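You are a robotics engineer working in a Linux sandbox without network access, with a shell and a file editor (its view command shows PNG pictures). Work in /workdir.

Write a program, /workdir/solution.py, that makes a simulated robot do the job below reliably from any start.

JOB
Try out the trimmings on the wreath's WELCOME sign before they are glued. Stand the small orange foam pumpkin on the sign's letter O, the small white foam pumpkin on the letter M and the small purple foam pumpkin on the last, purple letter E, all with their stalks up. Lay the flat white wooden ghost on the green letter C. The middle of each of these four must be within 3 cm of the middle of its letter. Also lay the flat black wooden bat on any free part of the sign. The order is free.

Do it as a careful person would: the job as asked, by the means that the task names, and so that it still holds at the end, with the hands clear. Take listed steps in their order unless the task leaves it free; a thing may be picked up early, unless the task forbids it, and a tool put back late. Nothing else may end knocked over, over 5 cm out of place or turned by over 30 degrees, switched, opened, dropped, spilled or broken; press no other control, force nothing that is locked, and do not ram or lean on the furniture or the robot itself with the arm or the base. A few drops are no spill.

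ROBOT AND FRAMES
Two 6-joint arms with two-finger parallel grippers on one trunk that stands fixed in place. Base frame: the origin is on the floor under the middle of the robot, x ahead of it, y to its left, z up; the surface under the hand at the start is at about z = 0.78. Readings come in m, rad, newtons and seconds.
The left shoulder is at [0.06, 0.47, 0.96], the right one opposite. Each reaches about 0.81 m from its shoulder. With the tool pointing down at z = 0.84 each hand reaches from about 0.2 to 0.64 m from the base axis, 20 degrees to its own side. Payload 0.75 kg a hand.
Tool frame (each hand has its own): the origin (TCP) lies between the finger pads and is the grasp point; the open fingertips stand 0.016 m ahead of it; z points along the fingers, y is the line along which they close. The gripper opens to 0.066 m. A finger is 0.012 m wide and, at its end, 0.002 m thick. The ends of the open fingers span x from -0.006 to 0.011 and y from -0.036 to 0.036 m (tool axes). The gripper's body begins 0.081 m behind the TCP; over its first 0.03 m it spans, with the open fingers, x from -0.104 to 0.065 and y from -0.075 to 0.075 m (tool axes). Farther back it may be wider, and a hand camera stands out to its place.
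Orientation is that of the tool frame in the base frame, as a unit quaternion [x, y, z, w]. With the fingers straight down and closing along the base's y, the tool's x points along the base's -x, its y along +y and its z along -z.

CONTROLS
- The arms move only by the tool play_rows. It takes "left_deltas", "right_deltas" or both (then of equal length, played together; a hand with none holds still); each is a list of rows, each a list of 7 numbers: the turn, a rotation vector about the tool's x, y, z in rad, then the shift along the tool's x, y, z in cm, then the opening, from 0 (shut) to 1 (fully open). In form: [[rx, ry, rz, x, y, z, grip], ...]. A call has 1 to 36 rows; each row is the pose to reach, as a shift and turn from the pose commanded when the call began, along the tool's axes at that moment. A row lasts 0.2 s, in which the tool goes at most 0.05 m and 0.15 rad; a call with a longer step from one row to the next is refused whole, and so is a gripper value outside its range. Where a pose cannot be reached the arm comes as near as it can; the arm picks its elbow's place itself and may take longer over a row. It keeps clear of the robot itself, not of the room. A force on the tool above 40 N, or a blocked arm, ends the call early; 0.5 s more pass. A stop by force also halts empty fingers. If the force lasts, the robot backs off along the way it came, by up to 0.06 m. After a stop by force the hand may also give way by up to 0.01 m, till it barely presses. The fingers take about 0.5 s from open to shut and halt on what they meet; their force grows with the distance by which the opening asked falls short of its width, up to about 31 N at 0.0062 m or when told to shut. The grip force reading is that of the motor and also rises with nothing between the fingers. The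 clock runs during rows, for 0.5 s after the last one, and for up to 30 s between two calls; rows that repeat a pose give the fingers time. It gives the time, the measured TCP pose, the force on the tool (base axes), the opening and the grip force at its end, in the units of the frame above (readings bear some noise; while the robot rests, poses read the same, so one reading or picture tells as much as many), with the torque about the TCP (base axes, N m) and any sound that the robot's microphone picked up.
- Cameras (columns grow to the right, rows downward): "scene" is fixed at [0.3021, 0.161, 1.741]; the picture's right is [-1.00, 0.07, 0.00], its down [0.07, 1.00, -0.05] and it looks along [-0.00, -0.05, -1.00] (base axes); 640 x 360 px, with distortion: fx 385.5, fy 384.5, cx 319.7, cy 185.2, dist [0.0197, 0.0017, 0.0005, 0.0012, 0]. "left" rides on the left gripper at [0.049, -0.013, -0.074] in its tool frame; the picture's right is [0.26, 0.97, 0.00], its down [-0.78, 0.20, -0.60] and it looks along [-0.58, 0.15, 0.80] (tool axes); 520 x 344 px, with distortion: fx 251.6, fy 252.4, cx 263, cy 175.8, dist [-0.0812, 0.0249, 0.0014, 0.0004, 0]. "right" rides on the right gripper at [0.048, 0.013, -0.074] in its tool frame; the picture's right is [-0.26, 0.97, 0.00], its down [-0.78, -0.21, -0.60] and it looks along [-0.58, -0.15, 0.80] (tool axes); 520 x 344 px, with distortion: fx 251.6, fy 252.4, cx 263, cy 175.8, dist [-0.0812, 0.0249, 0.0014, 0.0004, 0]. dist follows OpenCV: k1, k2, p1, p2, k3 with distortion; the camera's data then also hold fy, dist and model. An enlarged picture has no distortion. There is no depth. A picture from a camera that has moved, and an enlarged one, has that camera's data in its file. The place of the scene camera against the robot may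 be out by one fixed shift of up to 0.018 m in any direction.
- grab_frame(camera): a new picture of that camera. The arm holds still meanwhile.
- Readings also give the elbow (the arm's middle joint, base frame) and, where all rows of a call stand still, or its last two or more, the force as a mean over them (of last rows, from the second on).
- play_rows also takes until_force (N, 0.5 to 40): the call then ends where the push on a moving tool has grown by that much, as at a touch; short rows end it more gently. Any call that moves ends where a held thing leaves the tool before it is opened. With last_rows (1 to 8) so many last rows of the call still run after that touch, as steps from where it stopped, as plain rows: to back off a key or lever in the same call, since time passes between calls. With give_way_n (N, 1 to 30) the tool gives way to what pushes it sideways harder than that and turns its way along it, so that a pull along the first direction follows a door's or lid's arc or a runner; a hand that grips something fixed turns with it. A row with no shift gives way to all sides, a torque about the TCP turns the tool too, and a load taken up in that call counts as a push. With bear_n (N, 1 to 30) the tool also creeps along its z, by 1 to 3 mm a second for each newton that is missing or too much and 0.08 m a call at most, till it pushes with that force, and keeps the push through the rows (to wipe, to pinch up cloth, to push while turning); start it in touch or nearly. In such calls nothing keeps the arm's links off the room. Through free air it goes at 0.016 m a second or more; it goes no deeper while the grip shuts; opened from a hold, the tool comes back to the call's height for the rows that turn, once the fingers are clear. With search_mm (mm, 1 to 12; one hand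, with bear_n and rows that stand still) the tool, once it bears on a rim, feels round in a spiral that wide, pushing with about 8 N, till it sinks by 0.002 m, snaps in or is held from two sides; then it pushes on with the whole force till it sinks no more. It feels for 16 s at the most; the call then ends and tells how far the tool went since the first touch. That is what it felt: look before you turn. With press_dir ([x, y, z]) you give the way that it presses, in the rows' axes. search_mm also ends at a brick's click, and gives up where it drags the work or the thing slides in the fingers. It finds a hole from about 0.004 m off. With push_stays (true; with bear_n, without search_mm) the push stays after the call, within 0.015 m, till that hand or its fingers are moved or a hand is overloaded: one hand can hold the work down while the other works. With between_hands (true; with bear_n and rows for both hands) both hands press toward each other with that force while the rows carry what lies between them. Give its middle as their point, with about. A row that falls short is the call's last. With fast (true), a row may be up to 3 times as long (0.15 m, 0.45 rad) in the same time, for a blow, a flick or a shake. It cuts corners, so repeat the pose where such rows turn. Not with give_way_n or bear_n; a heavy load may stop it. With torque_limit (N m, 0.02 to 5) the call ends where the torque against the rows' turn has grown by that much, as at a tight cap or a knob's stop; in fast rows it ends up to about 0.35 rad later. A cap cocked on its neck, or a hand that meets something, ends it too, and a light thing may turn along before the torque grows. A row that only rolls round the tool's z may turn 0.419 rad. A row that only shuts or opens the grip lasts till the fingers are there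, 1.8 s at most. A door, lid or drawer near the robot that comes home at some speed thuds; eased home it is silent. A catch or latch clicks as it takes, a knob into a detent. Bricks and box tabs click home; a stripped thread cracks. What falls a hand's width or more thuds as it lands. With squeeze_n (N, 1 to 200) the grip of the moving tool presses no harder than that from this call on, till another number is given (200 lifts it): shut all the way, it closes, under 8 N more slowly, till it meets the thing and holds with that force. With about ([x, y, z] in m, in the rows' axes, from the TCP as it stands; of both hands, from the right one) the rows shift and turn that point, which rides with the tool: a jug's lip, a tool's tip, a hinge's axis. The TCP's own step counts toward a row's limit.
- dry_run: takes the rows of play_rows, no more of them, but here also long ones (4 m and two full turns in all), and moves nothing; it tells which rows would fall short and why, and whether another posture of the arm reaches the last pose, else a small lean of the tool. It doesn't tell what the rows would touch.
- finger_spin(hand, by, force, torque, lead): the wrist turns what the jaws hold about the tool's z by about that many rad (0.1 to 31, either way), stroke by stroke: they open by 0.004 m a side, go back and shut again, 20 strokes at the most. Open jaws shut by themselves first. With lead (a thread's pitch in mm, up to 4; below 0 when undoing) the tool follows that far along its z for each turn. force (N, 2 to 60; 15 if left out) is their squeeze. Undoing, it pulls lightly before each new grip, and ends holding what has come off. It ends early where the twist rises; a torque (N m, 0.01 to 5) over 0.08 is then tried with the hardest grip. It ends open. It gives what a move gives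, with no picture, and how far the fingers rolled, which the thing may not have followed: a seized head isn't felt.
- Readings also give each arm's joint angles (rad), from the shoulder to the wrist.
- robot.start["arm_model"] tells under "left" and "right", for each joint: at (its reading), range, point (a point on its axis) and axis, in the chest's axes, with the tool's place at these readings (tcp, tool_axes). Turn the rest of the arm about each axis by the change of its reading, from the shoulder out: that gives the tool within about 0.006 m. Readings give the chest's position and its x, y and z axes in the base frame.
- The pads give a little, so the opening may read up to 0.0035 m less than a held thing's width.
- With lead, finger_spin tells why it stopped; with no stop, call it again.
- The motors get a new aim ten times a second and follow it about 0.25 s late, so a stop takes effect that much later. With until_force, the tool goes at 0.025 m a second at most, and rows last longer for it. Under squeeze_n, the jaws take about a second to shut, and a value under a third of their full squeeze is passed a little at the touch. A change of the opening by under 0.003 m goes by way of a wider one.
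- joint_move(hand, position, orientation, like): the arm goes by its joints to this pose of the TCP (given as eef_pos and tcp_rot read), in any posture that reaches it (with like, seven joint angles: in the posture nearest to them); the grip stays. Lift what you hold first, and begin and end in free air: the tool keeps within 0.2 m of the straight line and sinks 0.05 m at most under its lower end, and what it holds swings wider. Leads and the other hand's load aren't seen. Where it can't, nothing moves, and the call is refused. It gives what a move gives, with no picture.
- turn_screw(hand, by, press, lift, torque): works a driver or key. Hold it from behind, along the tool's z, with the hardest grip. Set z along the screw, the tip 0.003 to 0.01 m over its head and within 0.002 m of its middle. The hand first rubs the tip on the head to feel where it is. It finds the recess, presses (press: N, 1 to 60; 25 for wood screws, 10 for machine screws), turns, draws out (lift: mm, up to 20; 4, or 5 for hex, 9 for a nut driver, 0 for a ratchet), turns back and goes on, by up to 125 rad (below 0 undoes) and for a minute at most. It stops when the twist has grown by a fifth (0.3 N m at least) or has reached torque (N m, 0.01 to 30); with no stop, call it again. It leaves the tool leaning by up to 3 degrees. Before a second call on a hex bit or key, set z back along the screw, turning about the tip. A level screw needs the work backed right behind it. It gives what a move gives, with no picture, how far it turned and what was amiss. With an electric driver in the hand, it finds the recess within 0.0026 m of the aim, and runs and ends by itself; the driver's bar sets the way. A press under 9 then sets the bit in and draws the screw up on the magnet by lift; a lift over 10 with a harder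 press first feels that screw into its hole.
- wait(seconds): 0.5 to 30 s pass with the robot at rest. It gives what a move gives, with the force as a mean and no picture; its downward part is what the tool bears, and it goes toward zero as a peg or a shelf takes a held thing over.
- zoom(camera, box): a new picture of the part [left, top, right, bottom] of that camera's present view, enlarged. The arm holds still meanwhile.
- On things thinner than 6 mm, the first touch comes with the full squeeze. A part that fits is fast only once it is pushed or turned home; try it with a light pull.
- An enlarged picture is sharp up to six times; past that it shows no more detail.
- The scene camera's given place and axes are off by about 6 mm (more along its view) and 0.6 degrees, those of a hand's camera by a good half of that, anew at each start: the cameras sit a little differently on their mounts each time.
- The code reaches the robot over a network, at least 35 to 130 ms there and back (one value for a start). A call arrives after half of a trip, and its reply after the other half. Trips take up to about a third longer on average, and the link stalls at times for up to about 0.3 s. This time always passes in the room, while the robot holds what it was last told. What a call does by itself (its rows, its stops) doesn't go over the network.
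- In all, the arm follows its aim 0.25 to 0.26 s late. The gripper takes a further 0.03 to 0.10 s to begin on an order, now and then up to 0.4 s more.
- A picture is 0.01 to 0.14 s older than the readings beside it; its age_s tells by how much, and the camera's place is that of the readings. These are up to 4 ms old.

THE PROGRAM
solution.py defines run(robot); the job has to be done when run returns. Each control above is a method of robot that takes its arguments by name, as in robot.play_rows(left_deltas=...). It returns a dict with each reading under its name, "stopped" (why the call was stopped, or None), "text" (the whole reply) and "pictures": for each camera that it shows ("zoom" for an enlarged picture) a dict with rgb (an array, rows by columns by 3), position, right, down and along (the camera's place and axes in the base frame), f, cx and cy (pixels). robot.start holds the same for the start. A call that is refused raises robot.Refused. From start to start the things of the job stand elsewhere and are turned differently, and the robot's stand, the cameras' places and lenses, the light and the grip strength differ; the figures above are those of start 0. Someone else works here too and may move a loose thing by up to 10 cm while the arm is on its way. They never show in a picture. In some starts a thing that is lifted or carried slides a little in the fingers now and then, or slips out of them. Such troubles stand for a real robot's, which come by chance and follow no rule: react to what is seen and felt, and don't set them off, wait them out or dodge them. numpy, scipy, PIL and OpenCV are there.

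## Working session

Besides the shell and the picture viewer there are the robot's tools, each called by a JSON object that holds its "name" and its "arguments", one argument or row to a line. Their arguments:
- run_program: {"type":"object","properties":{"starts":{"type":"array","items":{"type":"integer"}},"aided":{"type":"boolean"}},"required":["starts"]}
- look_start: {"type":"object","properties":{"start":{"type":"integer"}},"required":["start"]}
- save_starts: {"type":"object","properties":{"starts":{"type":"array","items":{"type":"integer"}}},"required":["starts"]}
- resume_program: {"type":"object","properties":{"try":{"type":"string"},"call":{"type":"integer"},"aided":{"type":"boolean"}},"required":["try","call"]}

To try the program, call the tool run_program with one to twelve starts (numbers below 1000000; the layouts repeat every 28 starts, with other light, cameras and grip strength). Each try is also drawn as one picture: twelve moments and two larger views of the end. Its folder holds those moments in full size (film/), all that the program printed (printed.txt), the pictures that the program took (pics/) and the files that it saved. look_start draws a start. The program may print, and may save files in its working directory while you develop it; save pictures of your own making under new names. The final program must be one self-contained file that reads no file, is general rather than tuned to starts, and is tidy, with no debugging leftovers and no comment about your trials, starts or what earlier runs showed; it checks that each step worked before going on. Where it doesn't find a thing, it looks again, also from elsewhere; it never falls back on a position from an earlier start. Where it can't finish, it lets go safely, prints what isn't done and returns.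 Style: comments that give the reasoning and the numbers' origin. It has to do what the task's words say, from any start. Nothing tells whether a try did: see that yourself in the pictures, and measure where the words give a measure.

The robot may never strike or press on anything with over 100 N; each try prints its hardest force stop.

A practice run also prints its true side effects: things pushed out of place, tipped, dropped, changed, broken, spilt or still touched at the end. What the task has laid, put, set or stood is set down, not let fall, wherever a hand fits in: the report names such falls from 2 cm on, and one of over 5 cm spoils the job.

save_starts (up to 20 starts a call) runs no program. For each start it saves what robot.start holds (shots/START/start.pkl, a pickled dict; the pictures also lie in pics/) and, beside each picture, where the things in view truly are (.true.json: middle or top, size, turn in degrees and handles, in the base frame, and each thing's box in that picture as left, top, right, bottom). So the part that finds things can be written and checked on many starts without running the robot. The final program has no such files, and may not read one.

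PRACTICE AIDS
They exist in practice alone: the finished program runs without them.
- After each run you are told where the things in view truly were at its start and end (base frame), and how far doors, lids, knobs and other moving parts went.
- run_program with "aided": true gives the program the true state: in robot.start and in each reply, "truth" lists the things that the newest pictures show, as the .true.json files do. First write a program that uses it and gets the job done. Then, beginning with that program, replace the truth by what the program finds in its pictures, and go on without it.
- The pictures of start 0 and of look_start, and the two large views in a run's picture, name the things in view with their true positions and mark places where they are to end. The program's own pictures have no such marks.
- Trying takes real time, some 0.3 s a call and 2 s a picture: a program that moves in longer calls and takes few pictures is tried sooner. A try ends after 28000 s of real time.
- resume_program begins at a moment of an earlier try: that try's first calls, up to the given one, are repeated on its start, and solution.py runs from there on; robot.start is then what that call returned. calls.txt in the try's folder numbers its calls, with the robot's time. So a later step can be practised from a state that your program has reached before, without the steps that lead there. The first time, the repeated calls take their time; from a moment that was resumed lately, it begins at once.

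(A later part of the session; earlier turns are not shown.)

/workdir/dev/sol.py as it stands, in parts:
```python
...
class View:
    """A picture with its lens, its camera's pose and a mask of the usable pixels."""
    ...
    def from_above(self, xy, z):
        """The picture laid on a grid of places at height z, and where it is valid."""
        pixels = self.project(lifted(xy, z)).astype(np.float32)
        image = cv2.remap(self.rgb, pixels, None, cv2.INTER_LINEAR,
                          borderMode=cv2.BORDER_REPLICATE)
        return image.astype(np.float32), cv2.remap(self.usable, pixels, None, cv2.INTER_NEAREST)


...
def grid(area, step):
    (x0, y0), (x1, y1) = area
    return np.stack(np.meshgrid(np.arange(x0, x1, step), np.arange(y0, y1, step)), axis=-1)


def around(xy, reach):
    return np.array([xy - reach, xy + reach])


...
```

View /workdir/m.png

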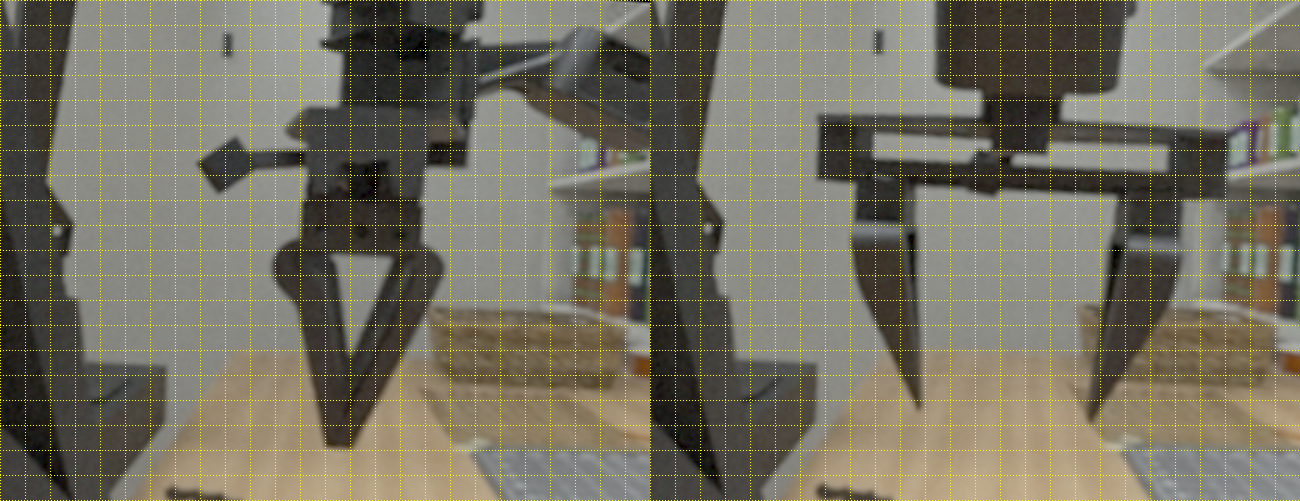

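```bash
cd /workdir; cat > dev/weak.py <<'EOF'
import sys,pickle,glob,numpy as np,cv2
sys.path.insert(0,'dev'); import sol as S
def view_of(v):
    return S.View(**dict(v,rgb=cv2.imdecode(v['rgb'],1),usable=cv2.imdecode(v['usable'],0)))
if __name__=='__main__':
    items=[]
    for d in sys.argv[1:]:
        seen=set()
        for i,(v,name,area,known,found,truth) in enumerate(pickle.load(open(d+'/log.pkl','rb'))):
            if name=='sign' or not found: continue
            f=found[0]; rel=f['score']/(0.93 if name in S.OUTLINES else 1.1)
            key=(name,v['position'][2]>1.4,tuple(np.round(f['xy']/0.03)))
            items.append((rel,d,i,v,name,f,key))
    items.sort(key=lambda x:x[0]); ims=[]; seen=set()
    for rel,d,i,v,name,f,key in items:
        if (d,key) in seen: continue
        seen.add((d,key))
        vv=view_of(v); im,val=vv.from_above(S.grid(S.around(f['xy'],0.06),0.0005)[:240,:240],f['floor']+(0.003 if name in S.OUTLINES else 0.018))
        im=np.ascontiguousarray(im[...,::-1].astype('uint8')); im[val==0]=(60,0,0)
        cv2.putText(im,'%s#%d %s %s %.2f'%(d.split('start')[1],i,'S' if key[1] else 'H',name[:6],f['score']),(2,14),0,0.5,(0,255,0),1)
        if 'cues' in f: cv2.putText(im,' '.join('%.2f'%c for c in f['cues']),(2,232),0,0.5,(0,255,0),1)
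        cv2.circle(im,(120,120),2,(0,0,255),-1); ims.append(im)
        if len(ims)==18: break
    ims+=[0*ims[0]]*(18-len(ims))
    cv2.imwrite('m.png',np.vstack([np.hstack(ims[k:k+6]) for k in (0,6,12)]))
EOF
python3 dev/weak.py runs/008* runs/009*
```

```text
(no output)
```

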